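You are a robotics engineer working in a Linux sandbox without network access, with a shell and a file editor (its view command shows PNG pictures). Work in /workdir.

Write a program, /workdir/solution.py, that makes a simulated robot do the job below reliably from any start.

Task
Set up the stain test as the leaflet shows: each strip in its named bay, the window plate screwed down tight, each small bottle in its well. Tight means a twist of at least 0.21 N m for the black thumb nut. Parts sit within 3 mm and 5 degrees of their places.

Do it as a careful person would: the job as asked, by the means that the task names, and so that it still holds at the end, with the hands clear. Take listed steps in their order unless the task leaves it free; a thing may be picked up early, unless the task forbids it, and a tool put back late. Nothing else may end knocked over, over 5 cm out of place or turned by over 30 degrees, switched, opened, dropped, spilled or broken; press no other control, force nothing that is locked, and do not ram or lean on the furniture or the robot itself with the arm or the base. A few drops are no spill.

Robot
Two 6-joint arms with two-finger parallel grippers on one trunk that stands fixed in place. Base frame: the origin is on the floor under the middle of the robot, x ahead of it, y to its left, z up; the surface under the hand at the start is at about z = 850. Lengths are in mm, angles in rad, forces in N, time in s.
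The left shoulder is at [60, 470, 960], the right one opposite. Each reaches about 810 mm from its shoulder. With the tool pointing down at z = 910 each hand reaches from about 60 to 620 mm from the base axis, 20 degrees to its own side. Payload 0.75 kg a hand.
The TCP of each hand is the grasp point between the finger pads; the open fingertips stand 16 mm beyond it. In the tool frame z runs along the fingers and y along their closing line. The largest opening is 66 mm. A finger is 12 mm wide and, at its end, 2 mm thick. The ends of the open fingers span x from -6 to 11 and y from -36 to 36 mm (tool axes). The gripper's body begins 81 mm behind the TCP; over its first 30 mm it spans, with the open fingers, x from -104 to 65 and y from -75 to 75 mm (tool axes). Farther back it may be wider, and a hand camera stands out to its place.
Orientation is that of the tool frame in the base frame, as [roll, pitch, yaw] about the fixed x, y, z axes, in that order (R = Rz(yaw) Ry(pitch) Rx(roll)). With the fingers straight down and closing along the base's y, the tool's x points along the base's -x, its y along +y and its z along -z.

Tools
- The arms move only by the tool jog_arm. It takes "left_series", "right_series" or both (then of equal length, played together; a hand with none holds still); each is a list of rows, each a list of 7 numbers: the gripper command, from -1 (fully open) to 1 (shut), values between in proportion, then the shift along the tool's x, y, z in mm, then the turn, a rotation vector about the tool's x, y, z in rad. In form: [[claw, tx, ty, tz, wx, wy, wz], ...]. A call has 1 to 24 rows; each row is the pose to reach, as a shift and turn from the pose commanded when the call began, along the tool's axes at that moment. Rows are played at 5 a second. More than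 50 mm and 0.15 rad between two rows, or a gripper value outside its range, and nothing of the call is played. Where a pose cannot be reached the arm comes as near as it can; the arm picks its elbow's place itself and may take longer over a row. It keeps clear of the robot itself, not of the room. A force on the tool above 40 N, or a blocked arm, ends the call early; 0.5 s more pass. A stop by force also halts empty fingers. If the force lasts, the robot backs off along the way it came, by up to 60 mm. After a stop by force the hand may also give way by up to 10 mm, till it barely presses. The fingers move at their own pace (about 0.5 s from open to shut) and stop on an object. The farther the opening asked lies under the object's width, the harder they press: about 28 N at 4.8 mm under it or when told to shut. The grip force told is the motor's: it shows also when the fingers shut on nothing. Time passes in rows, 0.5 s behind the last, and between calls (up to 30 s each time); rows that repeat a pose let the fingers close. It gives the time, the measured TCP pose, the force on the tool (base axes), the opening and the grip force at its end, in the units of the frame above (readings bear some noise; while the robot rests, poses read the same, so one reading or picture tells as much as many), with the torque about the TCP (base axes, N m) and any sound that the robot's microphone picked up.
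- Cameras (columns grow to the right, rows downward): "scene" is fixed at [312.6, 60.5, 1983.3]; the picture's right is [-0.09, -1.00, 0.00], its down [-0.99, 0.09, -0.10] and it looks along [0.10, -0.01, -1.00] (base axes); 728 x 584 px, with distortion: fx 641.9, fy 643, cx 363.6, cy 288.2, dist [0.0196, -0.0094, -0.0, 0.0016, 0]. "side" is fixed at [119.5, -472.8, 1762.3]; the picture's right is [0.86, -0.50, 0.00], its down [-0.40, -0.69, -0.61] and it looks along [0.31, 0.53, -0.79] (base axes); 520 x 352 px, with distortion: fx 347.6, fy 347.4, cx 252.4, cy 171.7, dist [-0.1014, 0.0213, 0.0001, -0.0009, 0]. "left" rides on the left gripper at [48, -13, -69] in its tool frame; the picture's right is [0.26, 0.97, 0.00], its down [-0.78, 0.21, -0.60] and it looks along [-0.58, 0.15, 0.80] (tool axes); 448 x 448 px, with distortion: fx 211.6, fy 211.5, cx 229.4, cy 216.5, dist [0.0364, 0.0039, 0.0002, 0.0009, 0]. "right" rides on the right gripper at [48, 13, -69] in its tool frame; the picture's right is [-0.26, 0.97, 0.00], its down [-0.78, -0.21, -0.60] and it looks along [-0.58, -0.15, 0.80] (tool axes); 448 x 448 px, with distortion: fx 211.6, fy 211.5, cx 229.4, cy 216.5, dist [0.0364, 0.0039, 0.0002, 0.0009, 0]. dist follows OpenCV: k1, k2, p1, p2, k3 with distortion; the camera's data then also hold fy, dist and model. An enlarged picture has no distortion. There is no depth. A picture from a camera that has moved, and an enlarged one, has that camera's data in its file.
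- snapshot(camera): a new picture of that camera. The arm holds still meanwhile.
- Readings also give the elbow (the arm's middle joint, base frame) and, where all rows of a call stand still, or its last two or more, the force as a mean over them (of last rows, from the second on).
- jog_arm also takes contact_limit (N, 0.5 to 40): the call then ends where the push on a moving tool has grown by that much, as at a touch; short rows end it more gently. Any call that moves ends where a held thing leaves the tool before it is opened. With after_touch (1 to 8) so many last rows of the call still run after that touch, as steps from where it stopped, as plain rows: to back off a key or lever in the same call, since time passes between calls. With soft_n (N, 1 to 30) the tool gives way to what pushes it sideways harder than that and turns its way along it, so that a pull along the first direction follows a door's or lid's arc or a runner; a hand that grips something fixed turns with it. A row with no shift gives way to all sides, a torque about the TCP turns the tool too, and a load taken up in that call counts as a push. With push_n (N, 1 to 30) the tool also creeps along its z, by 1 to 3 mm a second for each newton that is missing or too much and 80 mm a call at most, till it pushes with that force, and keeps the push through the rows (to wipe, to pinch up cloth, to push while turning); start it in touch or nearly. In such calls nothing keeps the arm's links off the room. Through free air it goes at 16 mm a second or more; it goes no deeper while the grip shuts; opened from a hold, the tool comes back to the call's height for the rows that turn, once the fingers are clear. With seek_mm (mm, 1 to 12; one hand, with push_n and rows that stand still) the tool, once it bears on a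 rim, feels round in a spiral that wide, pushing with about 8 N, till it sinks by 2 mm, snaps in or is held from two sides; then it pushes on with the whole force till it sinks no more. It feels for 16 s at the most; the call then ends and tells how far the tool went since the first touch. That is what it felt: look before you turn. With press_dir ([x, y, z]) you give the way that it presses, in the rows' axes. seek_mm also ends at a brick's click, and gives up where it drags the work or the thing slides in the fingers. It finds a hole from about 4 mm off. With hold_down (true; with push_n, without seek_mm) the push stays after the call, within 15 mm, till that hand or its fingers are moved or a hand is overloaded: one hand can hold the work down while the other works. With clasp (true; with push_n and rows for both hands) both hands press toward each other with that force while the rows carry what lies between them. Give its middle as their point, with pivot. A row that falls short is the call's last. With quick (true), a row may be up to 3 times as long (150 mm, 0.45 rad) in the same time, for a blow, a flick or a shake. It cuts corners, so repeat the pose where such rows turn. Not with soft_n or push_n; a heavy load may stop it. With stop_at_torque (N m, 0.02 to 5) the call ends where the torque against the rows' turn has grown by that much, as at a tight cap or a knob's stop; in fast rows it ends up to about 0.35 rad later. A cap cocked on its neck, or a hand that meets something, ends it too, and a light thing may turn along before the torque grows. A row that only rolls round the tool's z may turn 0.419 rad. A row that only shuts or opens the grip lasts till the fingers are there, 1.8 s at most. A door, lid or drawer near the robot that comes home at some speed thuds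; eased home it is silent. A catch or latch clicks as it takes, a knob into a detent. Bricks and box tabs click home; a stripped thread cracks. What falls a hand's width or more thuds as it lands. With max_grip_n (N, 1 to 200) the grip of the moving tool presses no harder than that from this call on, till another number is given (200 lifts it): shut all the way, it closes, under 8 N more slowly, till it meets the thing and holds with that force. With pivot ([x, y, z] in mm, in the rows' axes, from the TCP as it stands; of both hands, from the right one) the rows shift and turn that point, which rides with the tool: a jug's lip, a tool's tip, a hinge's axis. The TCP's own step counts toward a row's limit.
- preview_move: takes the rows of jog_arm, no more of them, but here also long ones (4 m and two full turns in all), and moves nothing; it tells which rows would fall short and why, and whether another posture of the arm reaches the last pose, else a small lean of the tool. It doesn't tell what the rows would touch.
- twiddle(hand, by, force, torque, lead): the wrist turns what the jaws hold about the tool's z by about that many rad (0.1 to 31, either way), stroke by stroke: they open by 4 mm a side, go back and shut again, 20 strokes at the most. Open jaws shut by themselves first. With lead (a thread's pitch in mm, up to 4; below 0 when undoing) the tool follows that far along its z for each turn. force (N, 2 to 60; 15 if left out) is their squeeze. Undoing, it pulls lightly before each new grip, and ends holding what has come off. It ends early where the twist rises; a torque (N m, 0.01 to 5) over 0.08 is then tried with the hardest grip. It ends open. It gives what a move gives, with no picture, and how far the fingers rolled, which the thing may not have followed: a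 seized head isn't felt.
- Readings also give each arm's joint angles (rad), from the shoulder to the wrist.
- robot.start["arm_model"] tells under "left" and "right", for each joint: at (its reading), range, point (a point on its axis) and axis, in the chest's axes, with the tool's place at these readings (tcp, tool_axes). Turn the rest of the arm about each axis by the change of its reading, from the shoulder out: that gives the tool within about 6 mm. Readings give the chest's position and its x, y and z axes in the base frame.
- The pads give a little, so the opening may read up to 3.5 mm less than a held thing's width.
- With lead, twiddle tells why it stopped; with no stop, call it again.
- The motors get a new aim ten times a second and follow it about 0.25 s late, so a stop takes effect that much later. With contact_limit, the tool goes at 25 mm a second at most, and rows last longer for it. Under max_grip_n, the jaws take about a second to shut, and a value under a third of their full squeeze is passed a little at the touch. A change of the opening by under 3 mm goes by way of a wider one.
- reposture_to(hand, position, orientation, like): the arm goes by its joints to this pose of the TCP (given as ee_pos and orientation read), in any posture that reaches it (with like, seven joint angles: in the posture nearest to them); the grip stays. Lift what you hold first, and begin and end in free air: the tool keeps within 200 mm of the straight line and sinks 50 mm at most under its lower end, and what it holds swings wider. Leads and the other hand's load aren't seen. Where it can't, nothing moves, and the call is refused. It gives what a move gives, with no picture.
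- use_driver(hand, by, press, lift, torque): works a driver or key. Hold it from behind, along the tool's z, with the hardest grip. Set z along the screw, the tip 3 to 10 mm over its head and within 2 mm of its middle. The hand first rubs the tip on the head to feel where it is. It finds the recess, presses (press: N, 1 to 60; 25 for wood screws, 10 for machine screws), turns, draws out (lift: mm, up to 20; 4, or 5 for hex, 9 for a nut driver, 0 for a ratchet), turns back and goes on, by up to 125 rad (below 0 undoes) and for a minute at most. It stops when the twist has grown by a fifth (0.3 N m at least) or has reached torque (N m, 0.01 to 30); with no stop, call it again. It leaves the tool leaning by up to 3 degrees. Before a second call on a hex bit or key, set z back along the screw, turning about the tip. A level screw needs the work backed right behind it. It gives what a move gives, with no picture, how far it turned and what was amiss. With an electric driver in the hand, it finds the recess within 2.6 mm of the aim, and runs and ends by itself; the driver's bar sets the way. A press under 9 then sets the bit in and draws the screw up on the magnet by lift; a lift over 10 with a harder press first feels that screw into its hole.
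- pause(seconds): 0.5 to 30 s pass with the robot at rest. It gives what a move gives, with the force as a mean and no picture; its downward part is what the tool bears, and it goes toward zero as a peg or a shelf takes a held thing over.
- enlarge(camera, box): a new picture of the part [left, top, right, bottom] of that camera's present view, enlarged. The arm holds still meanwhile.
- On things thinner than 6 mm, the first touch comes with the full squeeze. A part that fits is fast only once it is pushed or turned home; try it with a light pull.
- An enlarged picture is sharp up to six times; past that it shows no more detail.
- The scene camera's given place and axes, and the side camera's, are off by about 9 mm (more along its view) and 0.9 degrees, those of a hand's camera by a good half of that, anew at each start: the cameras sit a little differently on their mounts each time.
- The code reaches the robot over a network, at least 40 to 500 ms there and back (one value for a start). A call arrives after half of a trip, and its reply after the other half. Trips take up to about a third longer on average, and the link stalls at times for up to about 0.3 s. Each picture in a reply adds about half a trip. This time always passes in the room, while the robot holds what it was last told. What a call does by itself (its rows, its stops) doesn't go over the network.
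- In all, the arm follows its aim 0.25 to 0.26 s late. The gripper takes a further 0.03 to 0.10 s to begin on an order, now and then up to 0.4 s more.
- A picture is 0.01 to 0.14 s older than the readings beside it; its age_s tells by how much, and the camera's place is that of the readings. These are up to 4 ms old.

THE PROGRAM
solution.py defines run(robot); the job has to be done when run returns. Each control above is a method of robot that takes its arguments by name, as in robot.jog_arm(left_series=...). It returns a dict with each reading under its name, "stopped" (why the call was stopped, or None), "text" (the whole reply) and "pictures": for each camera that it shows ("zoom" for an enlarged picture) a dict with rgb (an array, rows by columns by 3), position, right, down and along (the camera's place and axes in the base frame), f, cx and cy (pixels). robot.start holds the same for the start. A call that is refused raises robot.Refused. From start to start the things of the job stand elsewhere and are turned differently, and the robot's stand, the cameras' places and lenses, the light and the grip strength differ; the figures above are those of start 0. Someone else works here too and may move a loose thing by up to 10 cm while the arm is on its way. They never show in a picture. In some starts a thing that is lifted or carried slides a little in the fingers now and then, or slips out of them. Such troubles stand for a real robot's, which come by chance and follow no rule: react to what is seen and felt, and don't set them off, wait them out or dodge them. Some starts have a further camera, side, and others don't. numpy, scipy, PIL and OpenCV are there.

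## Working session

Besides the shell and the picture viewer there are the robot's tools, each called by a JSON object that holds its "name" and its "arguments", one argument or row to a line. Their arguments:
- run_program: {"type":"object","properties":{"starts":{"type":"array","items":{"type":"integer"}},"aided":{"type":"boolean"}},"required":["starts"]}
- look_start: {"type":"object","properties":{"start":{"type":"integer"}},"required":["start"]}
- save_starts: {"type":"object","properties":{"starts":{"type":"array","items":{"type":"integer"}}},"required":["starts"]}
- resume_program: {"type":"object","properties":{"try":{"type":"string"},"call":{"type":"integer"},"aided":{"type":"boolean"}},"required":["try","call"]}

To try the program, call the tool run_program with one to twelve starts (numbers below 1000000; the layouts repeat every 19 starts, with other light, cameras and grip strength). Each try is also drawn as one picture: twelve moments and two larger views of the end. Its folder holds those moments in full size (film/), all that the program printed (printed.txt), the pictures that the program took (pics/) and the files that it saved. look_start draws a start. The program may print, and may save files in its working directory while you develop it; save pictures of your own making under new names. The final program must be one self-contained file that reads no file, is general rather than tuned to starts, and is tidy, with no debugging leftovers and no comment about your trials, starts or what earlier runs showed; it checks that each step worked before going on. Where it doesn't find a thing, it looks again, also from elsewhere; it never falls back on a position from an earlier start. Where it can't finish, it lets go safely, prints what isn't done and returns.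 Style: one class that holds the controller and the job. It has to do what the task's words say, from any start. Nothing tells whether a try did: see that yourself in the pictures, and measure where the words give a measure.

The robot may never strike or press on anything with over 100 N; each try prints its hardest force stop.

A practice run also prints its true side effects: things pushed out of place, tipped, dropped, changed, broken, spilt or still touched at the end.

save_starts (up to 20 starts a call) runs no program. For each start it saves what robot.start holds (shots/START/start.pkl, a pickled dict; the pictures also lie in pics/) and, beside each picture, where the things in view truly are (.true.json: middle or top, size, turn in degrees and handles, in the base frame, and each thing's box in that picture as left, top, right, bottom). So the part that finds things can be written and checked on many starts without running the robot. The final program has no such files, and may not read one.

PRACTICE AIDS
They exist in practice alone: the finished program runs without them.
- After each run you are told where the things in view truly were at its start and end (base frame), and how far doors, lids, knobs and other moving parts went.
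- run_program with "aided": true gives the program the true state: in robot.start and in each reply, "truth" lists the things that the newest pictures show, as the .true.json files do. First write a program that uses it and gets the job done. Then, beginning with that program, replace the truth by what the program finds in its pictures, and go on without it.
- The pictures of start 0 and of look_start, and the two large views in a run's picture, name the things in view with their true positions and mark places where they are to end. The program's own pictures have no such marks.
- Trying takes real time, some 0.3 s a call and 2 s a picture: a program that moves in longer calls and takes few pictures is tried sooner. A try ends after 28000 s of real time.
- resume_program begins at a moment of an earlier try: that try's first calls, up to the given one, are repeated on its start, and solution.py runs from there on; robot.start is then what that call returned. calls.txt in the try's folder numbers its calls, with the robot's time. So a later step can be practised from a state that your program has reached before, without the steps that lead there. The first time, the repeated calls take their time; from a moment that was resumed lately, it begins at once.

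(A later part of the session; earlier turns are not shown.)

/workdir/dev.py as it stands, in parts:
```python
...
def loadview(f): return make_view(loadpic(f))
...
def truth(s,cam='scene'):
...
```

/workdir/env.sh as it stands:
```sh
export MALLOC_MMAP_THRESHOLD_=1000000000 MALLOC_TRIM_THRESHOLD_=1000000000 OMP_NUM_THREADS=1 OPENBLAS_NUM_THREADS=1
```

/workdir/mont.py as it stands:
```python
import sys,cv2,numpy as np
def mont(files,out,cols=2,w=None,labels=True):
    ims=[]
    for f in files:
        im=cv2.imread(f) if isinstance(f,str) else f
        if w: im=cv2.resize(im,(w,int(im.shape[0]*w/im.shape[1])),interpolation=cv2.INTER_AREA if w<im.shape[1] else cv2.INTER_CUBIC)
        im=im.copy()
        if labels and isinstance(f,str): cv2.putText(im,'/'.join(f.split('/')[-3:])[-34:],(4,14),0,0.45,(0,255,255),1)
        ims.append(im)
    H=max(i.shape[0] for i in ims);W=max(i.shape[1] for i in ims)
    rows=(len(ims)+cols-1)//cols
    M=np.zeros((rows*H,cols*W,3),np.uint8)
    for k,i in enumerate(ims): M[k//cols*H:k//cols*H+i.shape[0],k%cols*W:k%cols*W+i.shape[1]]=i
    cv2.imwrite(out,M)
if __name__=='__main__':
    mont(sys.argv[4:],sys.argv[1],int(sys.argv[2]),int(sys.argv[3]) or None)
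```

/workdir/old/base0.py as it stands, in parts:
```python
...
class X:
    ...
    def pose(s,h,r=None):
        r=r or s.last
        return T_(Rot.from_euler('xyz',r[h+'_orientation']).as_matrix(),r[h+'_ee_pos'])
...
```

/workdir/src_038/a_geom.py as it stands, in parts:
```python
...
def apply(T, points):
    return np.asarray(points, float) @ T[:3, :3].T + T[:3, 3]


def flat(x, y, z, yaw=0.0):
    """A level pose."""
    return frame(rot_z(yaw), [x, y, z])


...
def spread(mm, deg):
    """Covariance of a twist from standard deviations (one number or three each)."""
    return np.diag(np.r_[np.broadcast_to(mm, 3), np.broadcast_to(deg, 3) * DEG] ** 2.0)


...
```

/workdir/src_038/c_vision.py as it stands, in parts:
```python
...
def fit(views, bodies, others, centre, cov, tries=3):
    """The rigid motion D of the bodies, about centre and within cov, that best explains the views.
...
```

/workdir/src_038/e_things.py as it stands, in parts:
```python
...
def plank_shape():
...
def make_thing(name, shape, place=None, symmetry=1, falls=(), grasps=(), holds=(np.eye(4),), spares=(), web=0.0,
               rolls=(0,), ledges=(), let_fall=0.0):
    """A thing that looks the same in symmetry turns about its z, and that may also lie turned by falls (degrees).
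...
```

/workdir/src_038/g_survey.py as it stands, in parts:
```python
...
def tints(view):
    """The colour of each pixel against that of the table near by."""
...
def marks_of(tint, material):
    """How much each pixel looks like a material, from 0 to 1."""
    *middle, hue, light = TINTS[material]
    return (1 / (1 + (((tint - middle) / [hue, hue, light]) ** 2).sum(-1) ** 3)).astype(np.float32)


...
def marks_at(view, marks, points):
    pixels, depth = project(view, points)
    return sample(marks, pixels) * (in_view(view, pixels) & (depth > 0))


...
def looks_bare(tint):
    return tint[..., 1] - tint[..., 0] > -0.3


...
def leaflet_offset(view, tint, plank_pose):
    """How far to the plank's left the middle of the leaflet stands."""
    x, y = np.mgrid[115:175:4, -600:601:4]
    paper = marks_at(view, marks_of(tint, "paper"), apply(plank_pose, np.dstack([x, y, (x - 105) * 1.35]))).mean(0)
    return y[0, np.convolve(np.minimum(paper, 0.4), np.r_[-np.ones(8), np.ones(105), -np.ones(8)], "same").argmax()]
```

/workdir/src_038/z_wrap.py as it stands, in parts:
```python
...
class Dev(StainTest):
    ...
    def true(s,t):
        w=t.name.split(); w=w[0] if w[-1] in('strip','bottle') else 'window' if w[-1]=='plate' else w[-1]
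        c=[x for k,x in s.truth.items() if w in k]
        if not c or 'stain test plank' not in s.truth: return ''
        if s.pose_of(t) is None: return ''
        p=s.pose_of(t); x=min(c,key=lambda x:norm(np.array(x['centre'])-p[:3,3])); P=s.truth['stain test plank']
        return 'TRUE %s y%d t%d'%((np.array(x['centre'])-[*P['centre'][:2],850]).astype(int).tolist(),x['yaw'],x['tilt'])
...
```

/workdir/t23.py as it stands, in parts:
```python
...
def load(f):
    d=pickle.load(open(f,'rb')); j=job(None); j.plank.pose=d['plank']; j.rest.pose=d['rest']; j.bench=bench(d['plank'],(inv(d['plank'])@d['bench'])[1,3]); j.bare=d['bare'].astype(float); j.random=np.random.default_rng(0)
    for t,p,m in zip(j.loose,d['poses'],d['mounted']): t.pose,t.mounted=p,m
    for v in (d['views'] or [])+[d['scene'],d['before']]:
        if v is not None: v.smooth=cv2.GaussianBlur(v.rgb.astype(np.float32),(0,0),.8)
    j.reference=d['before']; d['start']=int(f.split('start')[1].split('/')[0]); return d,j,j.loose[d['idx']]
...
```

View /workdir/v/a.png

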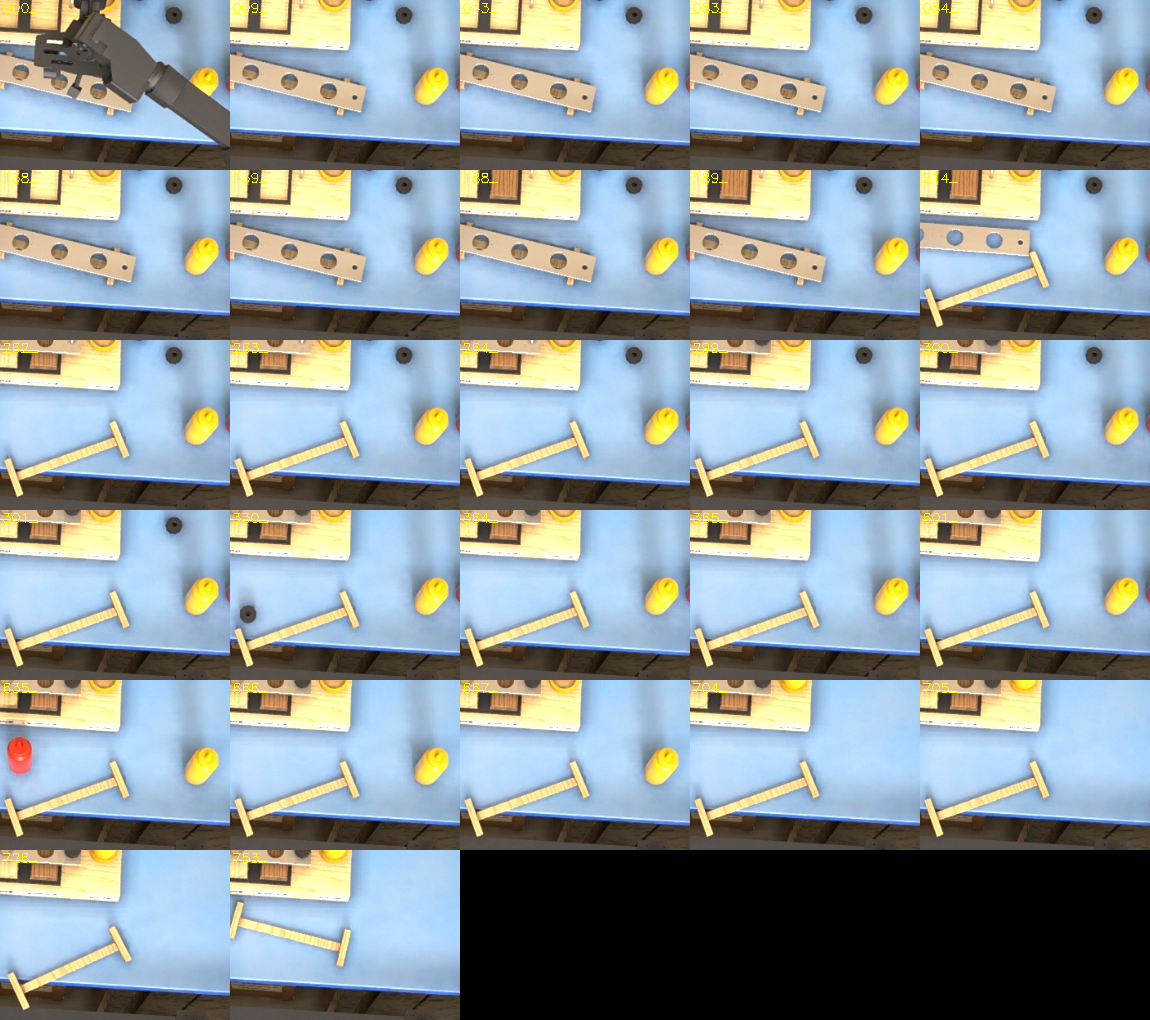

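```bash
cd /workdir; cat runs/038_start1007/printed.txt; ls runs/038_start1007/pics | grep png | sort -n | tr '\n' ' '; cat t26.py; cat t25.py
```

```text
Trying again: the plastic strip is not where it was.
Trying again: the side camera does not show the plank.
Trying again: the side camera does not show the plank.
Trying again: the side camera does not show the plank.
Trying again: the side camera does not show the plank.
Trying again: the side camera does not show the plank.
Trying again: the side camera does not show the plank.
Giving up: the side camera does not show the plank.
Not done: the plastic strip is not in its place.
Not done: the pine strip is not in its place.
Not done: the composite strip is not in its place.
Not done: the window plate is not in its place.
Not done: a thumb nut is not on its stud.
Not done: a thumb nut is not on its stud.
Not done: the window plate is not screwed down tight.
Not done: the ketchup bottle is not in its place.
Not done: the mustard bottle is not in its place.
000_left.png 000_right.png 000_scene.png 000_side.png 009_scene.png 015_left.png 016_left.png 019_left.png 023_left.png 031_right.png 032_right.png 035_right.png 039_right.png 043_scene.png 048_left.png 053_left.png 063_scene.png 068_left.png 072_left.png 077_side.png 080_scene.png 085_left.png 088_left.png 093_side.png 096_scene.png 101_left.png 104_left.png 109_side.png 112_scene.png 116_left.png 120_left.png 125_side.png 128_scene.png 132_left.png 136_left.png 140_side.png 143_scene.png 147_left.png 150_left.png 155_side.png 158_scene.png 162_left.png 165_left.png 170_side.png # offline track_down on stored cases
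from t25 import *
import multiprocessing as mp
def setup(f):
    d,j,t=load(f); j.orderly_sight=d['before']; t.orderly_pose=d.get('earlier',d['last'])
    if t.orderly_pose is None: t.orderly_pose=flat(0,0,0)
    d['scene'].camera='scene'
    if d['before'] is not None: d['before'].camera='scene'
    t.pose=d['last']; return d,j,t
def unique(fs):
    seen={}
    for f in fs:
        d,j,t=load(f); T=true(d,t)
        if T is None or d['scene'].size[0]<600 or len(d['views'])<2 or norm(T[0]+np.r_[d['plank'][:2,3],850]-d['at'])>130: continue
        seen.setdefault((d['start'],d['idx'],tuple((T[0]/6).round())),f)
    return list(seen.values())
def one(f):
    d,j,t=setup(f); looks=[]
    j.look_round=lambda p: (looks.append(p),d["views"])[1]; j.other_views=lambda: iter([]); t0=time.process_time()
    try: j.track_down(t,d['scene'],tints(d['scene']))
    except Setback: pass
    return '%s:%s %s %s L%d %.0fs'%(f[14:17],f[-8:-4],t.name[:7],verdict(d,t,t.pose),len(looks),time.process_time()-t0),t.pose
if __name__=='__main__':
    if len(sys.argv)>1: fs=['runs/%s_start%s/case%04d.pkl'%((['031']+a.split(':'))[-3],a.split(':')[-2],int(a.split(':')[-1])) for a in sys.argv[1:]]
    elif os.path.exists('uniq.txt'): fs=open('uniq.txt').read().split()
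    else: fs=unique(sorted(glob.glob('runs/031_start*/case*.pkl'))); open('uniq.txt','w').write('\n'.join(fs))
    with mp.Pool(2) as P: R=P.map(one,fs,1)
    print(len(R),sum(' ok' in r[0] for r in R),'mean s',np.mean([float(r[0].split()[-1][:-1]) for r in R]))
    for r in R:
        if ' ok' not in r[0] or len(sys.argv)>1: print(r[0])
    pickle.dump(dict(zip(fs,R)),open('/tmp/res.pkl','wb'))
from t23 import *
def show(d,j,t,p,marks=None,w=325):
    v=d['scene']; T=true(d,t); c=T[0]+np.r_[d['plank'][:2,3],850] if T else d['at']; c=(c+d['at'])/2 if norm(c-d['at'])<200 else c
    px=project(v,c)[0].astype(int); r=80; crop=lambda im,k: cv2.resize(np.pad(im,((r*k,r*k),(r*k,r*k),(0,0)))[px[1]*k:(px[1]+2*r)*k,px[0]*k:(px[0]+2*r)*k],(w,w),interpolation=cv2.INTER_AREA)
    B=[(t.shape,p)] if p is not None else None
    im=draw(v,B,j.backdrop(t),k=2) if B else cv2.resize(v.rgb[...,::-1],None,fx=2,fy=2)
    m=np.dstack([(np.float32(d['marks'] if marks is None else marks)*255).astype(np.uint8)]*3)
    out=[crop(im,2),crop(m,1)]+[cv2.resize(draw(u,B,j.backdrop(t),k=1) if B else u.rgb[...,::-1],(w,w),interpolation=cv2.INTER_AREA) for u in d['views']]
    return np.hstack(out+[np.zeros((w,w,3),np.uint8)]*(4-len(out)))
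if __name__=='__main__':
    rows=[]
    for a in sys.argv[1:]:
        r,s,n=(['031']+a.split(':'))[-3:]; d,j,t=load('runs/%s_start%s/case%04d.pkl'%(r,s,int(n))); rows.append(show(d,j,t,d['result']))
    cv2.imwrite('v/a.png',np.vstack(rows))
```

```bash
cd /workdir; . ./env.sh; P=runs/038_start1007/pics; rm -f v/a.png; python mont.py v/a.png 3 430 $P/043_scene.png $P/063_scene.png $P/077_side.png $P/053_left.png $P/068_left.png $P/072_left.png; cat t23.py
```

```text
# old cases with two views: new best_pose
from t21 import *
def load(f):
    d=pickle.load(open(f,'rb')); j=job(None); j.plank.pose=d['plank']; j.rest.pose=d['rest']; j.bench=bench(d['plank'],(inv(d['plank'])@d['bench'])[1,3]); j.bare=d['bare'].astype(float); j.random=np.random.default_rng(0)
    for t,p,m in zip(j.loose,d['poses'],d['mounted']): t.pose,t.mounted=p,m
    for v in (d['views'] or [])+[d['scene'],d['before']]:
        if v is not None: v.smooth=cv2.GaussianBlur(v.rgb.astype(np.float32),(0,0),.8)
    j.reference=d['before']; d['start']=int(f.split('start')[1].split('/')[0]); return d,j,j.loose[d['idx']]
def true(d,t):
    w=t.name.split(); w=w[0] if w[-1] in('strip','bottle') else 'window' if w[-1]=='plate' else w[-1]
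    c=[x for x in d['truth'] if w in x['name']]; P=dict(centre=truth(d['start'])['plank'][:3,3])
    if not c: return None
    at=lambda x: np.array(x['centre'])-[*P['centre'][:2],850]
    x=min(c,key=lambda x:norm(at(x)+np.r_[d['plank'][:2,3],850]-d['at'])); return at(x),x['yaw'],x['tilt']
def rel(d,t,p): return None if p is None else apply(p,(t.corners.min(0)+t.corners.max(0))/2)-np.r_[d['plank'][:2,3],850]
def verdict(d,t,p):
    T=true(d,t)
    if T is None: return 'GONE '+('ok' if p is None else 'FALSEPOS')
    far=norm(T[0]+np.r_[d['plank'][:2,3],850]-d['at'])
    if p is None: return 'none '+('ok(far %d)'%far if far>70 else 'MISSED')+' true %s t%d'%(T[0].round(),T[2])
    e=norm(rel(d,t,p)-T[0]); tl=tilt_of(p)/DEG; te=abs(tl-T[2]) if 'strip' not in t.name else abs(min(tl,180-tl)-min(T[2],180-T[2]))
    return '%s e%.0f tilt %d/%d true %s'%('ok' if e<7 and te<9 else 'WRONG',e,tl,T[2],T[0].round())
if __name__=='__main__':
  for f in sys.argv[1:]:
    d,j,t=load(f); print(f[14:17],f[-8:-4],t.name[:7],len(d['views']),verdict(d,t,d['result']))
```

View /workdir/v/a.png

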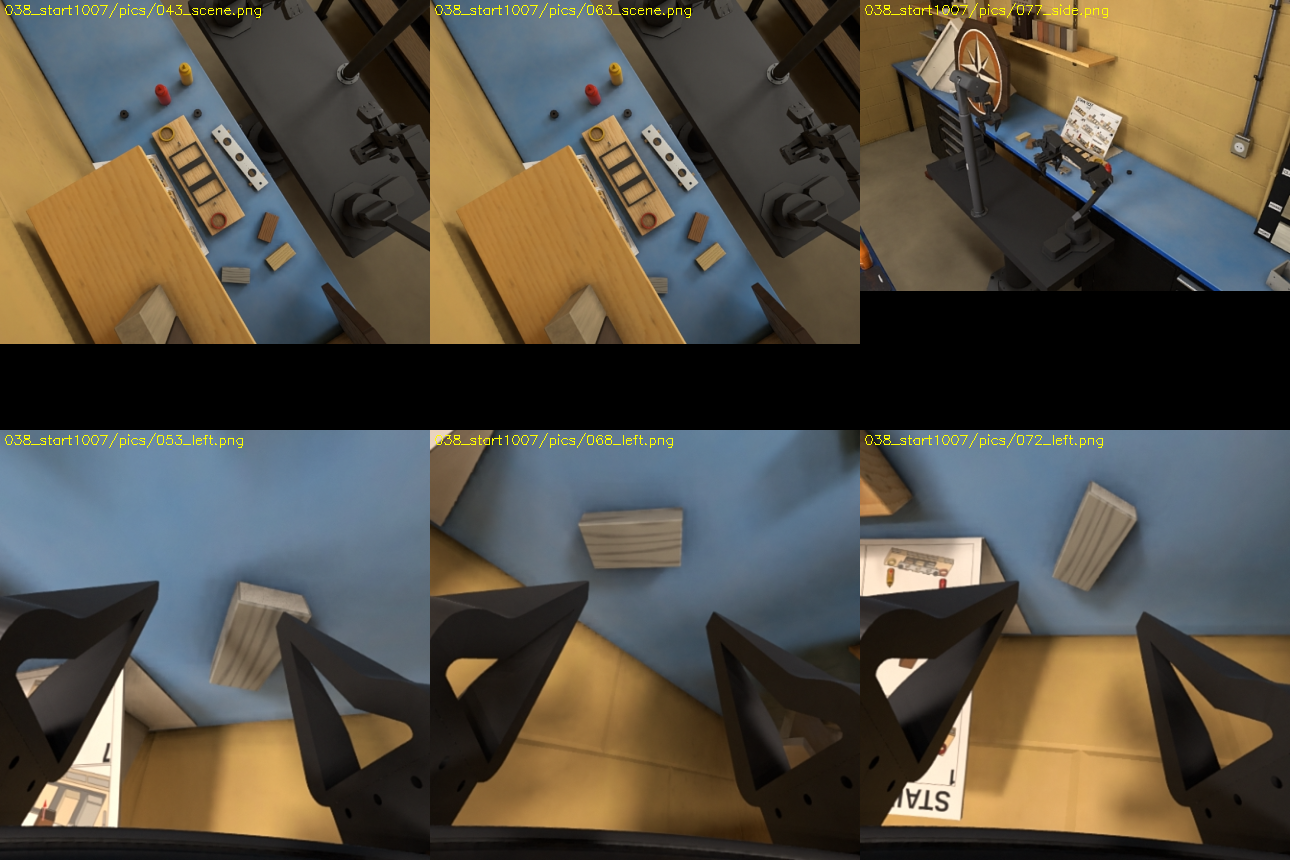

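{"name": "save_starts", "arguments": {
  "starts": [300,301,302,303,304,305,306,307,308,309,310,311,312,313,314,315,316,317,318,319]
}}

```text
shots/300: start.pkl, pics/000_scene.true.json, pics/000_right.true.json, pics/000_left.true.json, pics/000_side.true.json
shots/301: start.pkl, pics/000_scene.true.json, pics/000_right.true.json, pics/000_left.true.json, pics/000_side.true.json
shots/302: start.pkl, pics/000_scene.true.json, pics/000_right.true.json, pics/000_left.true.json, pics/000_side.true.json
shots/303: start.pkl, pics/000_scene.true.json, pics/000_right.true.json, pics/000_left.true.json, pics/000_side.true.json
shots/304: start.pkl, pics/000_scene.true.json, pics/000_right.true.json, pics/000_left.true.json, pics/000_side.true.json
shots/305: start.pkl, pics/000_scene.true.json, pics/000_right.true.json, pics/000_left.true.json, pics/000_side.true.json
shots/306: start.pkl, pics/000_scene.true.json, pics/000_right.true.json, pics/000_left.true.json, pics/000_side.true.json
shots/307: start.pkl, pics/000_scene.true.json, pics/000_right.true.json, pics/000_left.true.json, pics/000_side.true.json
shots/308: start.pkl, pics/000_scene.true.json, pics/000_right.true.json, pics/000_left.true.json, pics/000_side.true.json
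shots/309: start.pkl, pics/000_scene.true.json, pics/000_right.true.json, pics/000_left.true.json, pics/000_side.true.json
shots/310: start.pkl, pics/000_scene.true.json, pics/000_right.true.json, pics/000_left.true.json, pics/000_side.true.json
shots/311: start.pkl, pics/000_scene.true.json, pics/000_right.true.json, pics/000_left.true.json, pics/000_side.true.json
shots/312: start.pkl, pics/000_scene.true.json, pics/000_right.true.json, pics/000_left.true.json, pics/000_side.true.json
shots/313: start.pkl, pics/000_scene.true.json, pics/000_right.true.json, pics/000_left.true.json, pics/000_side.true.json
shots/314: start.pkl, pics/000_scene.true.json, pics/000_right.true.json, pics/000_left.true.json, pics/000_side.true.json
shots/315: start.pkl, pics/000_scene.true.json, pics/000_right.true.json, pics/000_left.true.json, pics/000_side.true.json
shots/316: start.pkl, pics/000_scene.true.json, pics/000_right.true.json, pics/000_left.true.json, pics/000_side.true.json
shots/317: start.pkl, pics/000_scene.true.json, pics/000_right.true.json, pics/000_left.true.json, pics/000_side.true.json
shots/318: start.pkl, pics/000_scene.true.json, pics/000_right.true.json, pics/000_left.true.json, pics/000_side.true.json
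shots/319: start.pkl, pics/000_scene.true.json, pics/000_right.true.json, pics/000_left.true.json, pics/000_side.true.json
```

{"name": "save_starts", "arguments": {
  "starts": [320,321,322,323,324,325,326,327,328,329,330,331,332,333,334,335,336,337,338,339]
}}

```text
shots/320: start.pkl, pics/000_scene.true.json, pics/000_right.true.json, pics/000_left.true.json, pics/000_side.true.json
shots/321: start.pkl, pics/000_scene.true.json, pics/000_right.true.json, pics/000_left.true.json, pics/000_side.true.json
shots/322: start.pkl, pics/000_scene.true.json, pics/000_right.true.json, pics/000_left.true.json, pics/000_side.true.json
shots/323: start.pkl, pics/000_scene.true.json, pics/000_right.true.json, pics/000_left.true.json, pics/000_side.true.json
shots/324: start.pkl, pics/000_scene.true.json, pics/000_right.true.json, pics/000_left.true.json, pics/000_side.true.json
shots/325: start.pkl, pics/000_scene.true.json, pics/000_right.true.json, pics/000_left.true.json, pics/000_side.true.json
shots/326: start.pkl, pics/000_scene.true.json, pics/000_right.true.json, pics/000_left.true.json, pics/000_side.true.json
shots/327: start.pkl, pics/000_scene.true.json, pics/000_right.true.json, pics/000_left.true.json, pics/000_side.true.json
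shots/328: start.pkl, pics/000_scene.true.json, pics/000_right.true.json, pics/000_left.true.json, pics/000_side.true.json
shots/329: start.pkl, pics/000_scene.true.json, pics/000_right.true.json, pics/000_left.true.json, pics/000_side.true.json
shots/330: start.pkl, pics/000_scene.true.json, pics/000_right.true.json, pics/000_left.true.json, pics/000_side.true.json
shots/331: start.pkl, pics/000_scene.true.json, pics/000_right.true.json, pics/000_left.true.json, pics/000_side.true.json
shots/332: start.pkl, pics/000_scene.true.json, pics/000_right.true.json, pics/000_left.true.json, pics/000_side.true.json
shots/333: start.pkl, pics/000_scene.true.json, pics/000_right.true.json, pics/000_left.true.json, pics/000_side.true.json
shots/334: start.pkl, pics/000_scene.true.json, pics/000_right.true.json, pics/000_left.true.json, pics/000_side.true.json
shots/335: start.pkl, pics/000_scene.true.json, pics/000_right.true.json, pics/000_left.true.json, pics/000_side.true.json
shots/336: start.pkl, pics/000_scene.true.json, pics/000_right.true.json, pics/000_left.true.json, pics/000_side.true.json
shots/337: start.pkl, pics/000_scene.true.json, pics/000_right.true.json, pics/000_left.true.json, pics/000_side.true.json
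shots/338: start.pkl, pics/000_scene.true.json, pics/000_right.true.json, pics/000_left.true.json, pics/000_side.true.json
shots/339: start.pkl, pics/000_scene.true.json, pics/000_right.true.json, pics/000_left.true.json, pics/000_side.true.json
```

{"name": "save_starts", "arguments": {
  "starts": [340,341,342,343,344,345,346,347,348,349,350,351,352,353,354,355,356,357,358,359]
}}

```text
shots/340: start.pkl, pics/000_scene.true.json, pics/000_right.true.json, pics/000_left.true.json, pics/000_side.true.json
shots/341: start.pkl, pics/000_scene.true.json, pics/000_right.true.json, pics/000_left.true.json, pics/000_side.true.json
shots/342: start.pkl, pics/000_scene.true.json, pics/000_right.true.json, pics/000_left.true.json, pics/000_side.true.json
shots/343: start.pkl, pics/000_scene.true.json, pics/000_right.true.json, pics/000_left.true.json, pics/000_side.true.json
shots/344: start.pkl, pics/000_scene.true.json, pics/000_right.true.json, pics/000_left.true.json, pics/000_side.true.json
shots/345: start.pkl, pics/000_scene.true.json, pics/000_right.true.json, pics/000_left.true.json, pics/000_side.true.json
shots/346: start.pkl, pics/000_scene.true.json, pics/000_right.true.json, pics/000_left.true.json, pics/000_side.true.json
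shots/347: start.pkl, pics/000_scene.true.json, pics/000_right.true.json, pics/000_left.true.json, pics/000_side.true.json
shots/348: start.pkl, pics/000_scene.true.json, pics/000_right.true.json, pics/000_left.true.json, pics/000_side.true.json
shots/349: start.pkl, pics/000_scene.true.json, pics/000_right.true.json, pics/000_left.true.json, pics/000_side.true.json
shots/350: start.pkl, pics/000_scene.true.json, pics/000_right.true.json, pics/000_left.true.json, pics/000_side.true.json
shots/351: start.pkl, pics/000_scene.true.json, pics/000_right.true.json, pics/000_left.true.json, pics/000_side.true.json
shots/352: start.pkl, pics/000_scene.true.json, pics/000_right.true.json, pics/000_left.true.json, pics/000_side.true.json
shots/353: start.pkl, pics/000_scene.true.json, pics/000_right.true.json, pics/000_left.true.json, pics/000_side.true.json
shots/354: start.pkl, pics/000_scene.true.json, pics/000_right.true.json, pics/000_left.true.json, pics/000_side.true.json
shots/355: start.pkl, pics/000_scene.true.json, pics/000_right.true.json, pics/000_left.true.json, pics/000_side.true.json
shots/356: start.pkl, pics/000_scene.true.json, pics/000_right.true.json, pics/000_left.true.json, pics/000_side.true.json
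shots/357: start.pkl, pics/000_scene.true.json, pics/000_right.true.json, pics/000_left.true.json, pics/000_side.true.json
shots/358: start.pkl, pics/000_scene.true.json, pics/000_right.true.json, pics/000_left.true.json, pics/000_side.true.json
shots/359: start.pkl, pics/000_scene.true.json, pics/000_right.true.json, pics/000_left.true.json, pics/000_side.true.json
```

```bash
cd /workdir; . ./env.sh; cat > t32.py <<'E'
# how far toward the robot does the shelf hide the table (relative to the plank)?
from dev import *
R=[]
for d in sorted(glob.glob('shots/*')):
    s=int(d.split('/')[1]); v=loadview(d+'/pics/000_scene.png'); P=truth(s)['plank'][:3,3]; t=tints(v)
    x,y=np.mgrid[-60:280:4,290:560:4]; b=marks_at(v,looks_bare(t).astype(np.float32),np.dstack([x+P[0],y+P[1],0*x+850])).mean(1)
    far=x[np.nonzero(b>.15)[0].max(),0] if (b>.15).any() else -99
    R.append((far,s,v.pose[:3,3].round()-np.r_[P[:2],0]))
R.sort(key=lambda r:r[0])
for r in R[:16]: print(r)
print(len(R),np.percentile([r[2][0] for r in R],[0,5,25,50,75,95,100]))
mont('v/a.png',4,325,['shots/%d/pics/000_scene.png'%r[1] for r in R[:12]])
E
rm -f v/a.png; python t32.py || cat mont.py
```

```text
(np.int64(100), 316, array([  45., -167., 1926.]))
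(np.int64(124), 144, array([   5.,  149., 1952.]))
(np.int64(136), 136, array([   9.,  237., 1873.]))
(np.int64(136), 152, array([ -58.,  120., 2333.]))
(np.int64(136), 320, array([ -18.,  -31., 1946.]))
(np.int64(136), 335, array([ -40.,  249., 2292.]))
(np.int64(136), 352, array([  -5.,    4., 1972.]))
(np.int64(144), 110, array([ -20., -255., 1928.]))
(np.int64(144), 329, array([ -20.,  -47., 2021.]))
(np.int64(148), 1, array([ -31.,   83., 1986.]))
(np.int64(148), 317, array([ -22., -129., 1985.]))
(np.int64(160), 145, array([ -18.,   93., 1956.]))
(np.int64(160), 356, array([ -11.,  178., 1902.]))
(np.int64(164), 122, array([  -6.,    5., 1933.]))
(np.int64(164), 305, array([  -6.,  -72., 1989.]))
(np.int64(164), 322, array([ -40., -166., 1976.]))
139 [-617.  -536.5 -392.  -331.   -92.5  -17.3   45. ]
import sys,cv2,numpy as np
def mont(files,out,cols=2,w=None,labels=True):
    ims=[]
    for f in files:
        im=cv2.imread(f) if isinstance(f,str) else f
        if w: im=cv2.resize(im,(w,int(im.shape[0]*w/im.shape[1])),interpolation=cv2.INTER_AREA if w<im.shape[1] else cv2.INTER_CUBIC)
        im=im.copy()
        if labels and isinstance(f,str): cv2.putText(im,'/'.join(f.split('/')[-3:])[-34:],(4,14),0,0.45,(0,255,255),1)
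        ims.append(im)
    H=max(i.shape[0] for i in ims);W=max(i.shape[1] for i in ims)
    rows=(len(ims)+cols-1)//cols
    M=np.zeros((rows*H,cols*W,3),np.uint8)
    for k,i in enumerate(ims): M[k//cols*H:k//cols*H+i.shape[0],k%cols*W:k%cols*W+i.shape[1]]=i
    cv2.imwrite(out,M)
if __name__=='__main__':
    mont(sys.argv[4:],sys.argv[1],int(sys.argv[2]),int(sys.argv[3]) or None)Traceback (most recent call last):
  File "/workdir/t32.py", line 12, in <module>
    mont('v/a.png',4,325,['shots/%d/pics/000_scene.png'%r[1] for r in R[:12]])
    ~~~~^^^^^^^^^^^^^^^^^^^^^^^^^^^^^^^^^^^^^^^^^^^^^^^^^^^^^^^^^^^^^^^^^^^^^^
  File "/workdir/mont.py", line 6, in mont
    if w: im=cv2.resize(im,(w,int(im.shape[0]*w/im.shape[1])),interpolation=cv2.INTER_AREA if w<im.shape[1] else cv2.INTER_CUBIC)
                                  ^^^^^^^^
AttributeError: 'NoneType' object has no attribute 'shape'
```

View /workdir/v/a.png

```text
The path /workdir/v/a.png does not exist. Please provide a valid path.
```

```bash
cd /workdir; . ./env.sh; rm -f v/a.png; python mont.py v/a.png 3 430 $(for s in 316 144 136 152 320 335; do echo shots/$s/pics/000_scene.png; done)
```

```text
(no output)
```

View /workdir/v/a.png

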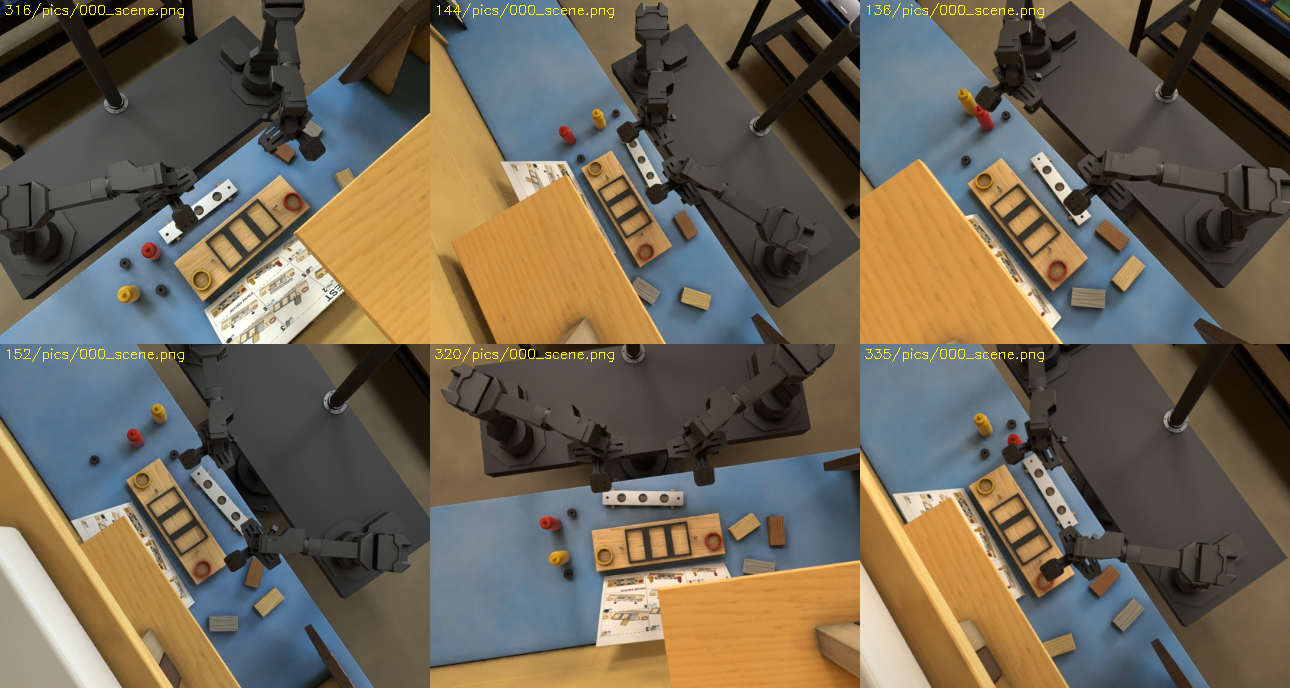

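```bash
cd /workdir; . ./env.sh; cat > t33.py <<'E'
from dev import *
R=[]
for d in sorted(glob.glob('shots/*')):
    s=int(d.split('/')[1]); v=loadview(d+'/pics/000_scene.png'); T=truth(s); P=T['plank']; t=tints(v)
    if 'leaflet' not in T: print('no',s); continue
    y=leaflet_offset(v,t,flat(*P[:3,3])); R.append((round(y-(T['leaflet'][1,3]-P[1,3])),s,round(T['leaflet'][1,3]-P[1,3])))
R.sort(); print(R[:8],R[-12:]); print(sorted(set(r[2] for r in R)))
E
python t33.py
```

```text
no 0
no 1
no 104
no 111
no 112
no 114
no 115
no 116
no 117
no 123
no 130
no 131
no 133
no 134
no 135
no 136
no 142
no 149
no 150
no 152
no 153
no 154
no 155
no 16
no 17
no 2
no 3
no 301
no 302
no 304
no 305
no 306
no 307
no 313
no 320
no 321
no 323
no 324
no 325
no 326
no 332
no 339
no 340
no 342
no 343
no 344
no 345
no 351
no 358
no 359
no 9
[(-69, 316, -27), (-33, 113, 21), (-33, 138, 21), (-26, 352, -10), (-25, 144, -83), (-25, 151, 21), (-23, 356, 27), (-22, 350, 26)] [(15, 157, 21), (17, 127, -25), (17, 310, -45), (19, 5, 21), (19, 126, -27), (19, 311, 17), (19, 353, -83), (21, 108, -25), (21, 109, 27), (33, 336, -25), (33, 355, -25), (43, 129, -111)]
[-111, -83, -51, -45, -27, -25, -10, 17, 21, 26, 27]
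```

```bash
cd /workdir; . ./env.sh; cat > t34.py <<'E'
from dev import *
L={}
for f in glob.glob('shots/*/pics/*.true.json'):
    s=int(f.split('/')[1])%19
    for t in json.load(open(f))['things']:
        if 'leaflet' in t['name']: L[s]=t['centre'][1]-truth(s)['plank'][1,3]
print(sorted((k,round(v)) for k,v in L.items()))
plank=make_thing('plank',plank_shape())
def paper(view,tint,P):
    x,y=np.mgrid[115:175:4,-600:601:4]
    return marks_at(view,marks_of(tint,'paper'),apply(P,np.dstack([x,y,(x-105)*1.35]))).mean(0)
off=lambda p: 4*np.convolve(np.minimum(p,0.4),np.r_[-np.ones(8),np.ones(105),-np.ones(8)],'same').argmax()-600
import matplotlib; rows=[]
for d in sorted(glob.glob('runs/038_start*')+glob.glob('runs/035_start*')):
    s=int(d.split('start')[1]); P=flat(*truth(s)['plank'][:3,3]); fs=sorted(glob.glob(d+'/pics/*.png'),key=lambda f:int(os.path.basename(f).split('_')[0]))
    fs=[f for f in fs if int(os.path.basename(f).split('_')[0])>0]; k=[i for i,f in enumerate(fs) if 'scene' in f]; fs=fs[k[0]:k[1]]; ps=[]
    for f in fs:
        v=loadview(f); r=fit([v],[(plank.shape,P)],[],P[:3,3],spread(14,2))
        if r.share<.55: continue
        v.pose=inv(r.D)@v.pose; ps.append(paper(v,tints(v),P))
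    if not ps: print(d,'none'); continue
    print(s,len(ps),round(L.get(s%19,999)),'scene',off(ps[0]),'hands',off(np.max(ps[1:],0)) if len(ps)>1 else None,'all',off(np.max(ps,0)))
    rows+= [ps[0]]*5+[np.max(ps[1:] or ps,0)]*12+[0*ps[0]+1]*1
cv2.imwrite('v/a.png',cv2.resize((np.array(rows)*255).astype(np.uint8),None,fx=3,fy=1.5))
E
sed -i 's/import matplotlib; //' t34.py; python t34.py
```

```text
[(0, 54), (1, -15), (2, 74), (3, 82), (4, -51), (5, 22), (6, -45), (7, 17), (8, 26), (10, -10), (11, -83), (12, -27), (13, -25), (14, 27), (15, -111), (16, 6), (17, -46), (18, 21)]
209 9 54 scene 56 hands 24 all 24
210 9 -15 scene -20 hands 4 all 4
211 9 74 scene 72 hands 92 all 92
212 9 82 scene 80 hands 120 all 120
213 9 -51 scene -56 hands -44 all -44
214 9 22 scene 20 hands 36 all 36
215 9 -45 scene -44 hands -40 all -40
216 9 17 scene 20 hands 24 all 24
217 9 26 scene 28 hands 24 all 24
218 9 999 scene 32 hands 32 all 32
219 9 -10 scene -4 hands 12 all 12
225 9 6 scene 12 hands -32 all -32
1000 9 -27 scene 12 hands 0 all 0
1001 9 -25 scene -24 hands 16 all 16
1002 9 27 scene 156 hands 48 all 48
1003 9 -111 scene -108 hands -92 all -92
1004 9 6 scene 8 hands -36 all -36
1005 9 -46 scene -44 hands -12 all -12
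1006 9 21 scene 20 hands 4 all 4
1007 9 54 scene 52 hands 24 all 72
1008 9 -15 scene -12 hands 4 all 4
1009 9 74 scene 68 hands 92 all 92
1010 9 82 scene 80 hands 64 all 64
1011 9 -51 scene -56 hands -44 all -44
```

```bash
cd /workdir; . ./env.sh; cat > t33.py <<'E'
from dev import *
L={}
for f in glob.glob('shots/*/pics/*.true.json'):
    s=int(f.split('/')[1])%19
    for t in json.load(open(f))['things']:
        if 'leaflet' in t['name']: L[s]=t['centre'][1]-truth(s)['plank'][1,3]
L[9]=32
plank=make_thing('plank',plank_shape())
def new(view,tint,P,w):
    x,y=np.mgrid[115:175:4,-600:601:4]
    pts=apply(P,np.dstack([x,y,(x-105)*1.35]))
    p=np.minimum(marks_at(view,marks_of(tint,'paper'),pts).mean(0),.4)-w*marks_at(view,looks_bare(tint).astype(np.float32),pts).mean(0)
    return y[0,np.convolve(p,np.r_[-np.ones(8),np.ones(105),-np.ones(8)],'same').argmax()]
R=[]
for f in sorted(glob.glob('shots/*/pics/000_scene.png')+glob.glob('runs/038*/pics/009_scene.png')):
    s=int(f.split('/')[1].split('start')[-1]); v=loadview(f); P=flat(*truth(s)['plank'][:3,3]); t=tints(v)
    r=fit([v],[(plank.shape,P)],[],P[:3,3],spread(14,1))
    if r.share>.5: v.pose=inv(r.D)@v.pose
    R.append([s]+[round(new(v,t,P,w)-L[s%19]) for w in (0,.2,.4)])
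R=np.array(R)
for k in (1,2,3): o=np.argsort(-np.abs(R[:,k]))[:9]; print(R[:,k].std().round(1),[(int(a),int(b)) for a,b in R[o][:,[0,k]]])
E
python t33.py
```

```text
7.1 [(316, -57), (1000, 39), (17, -14), (112, -14), (145, -13), (335, -13), (337, -11), (128, -11), (340, -10)]
3.2 [(335, -13), (112, -10), (17, -10), (1000, -9), (145, -9), (337, -7), (128, -7), (16, 6), (321, -6)]
3.2 [(335, -13), (112, -10), (17, -10), (1000, -9), (145, -9), (337, -7), (128, -7), (16, 6), (321, -6)]
```

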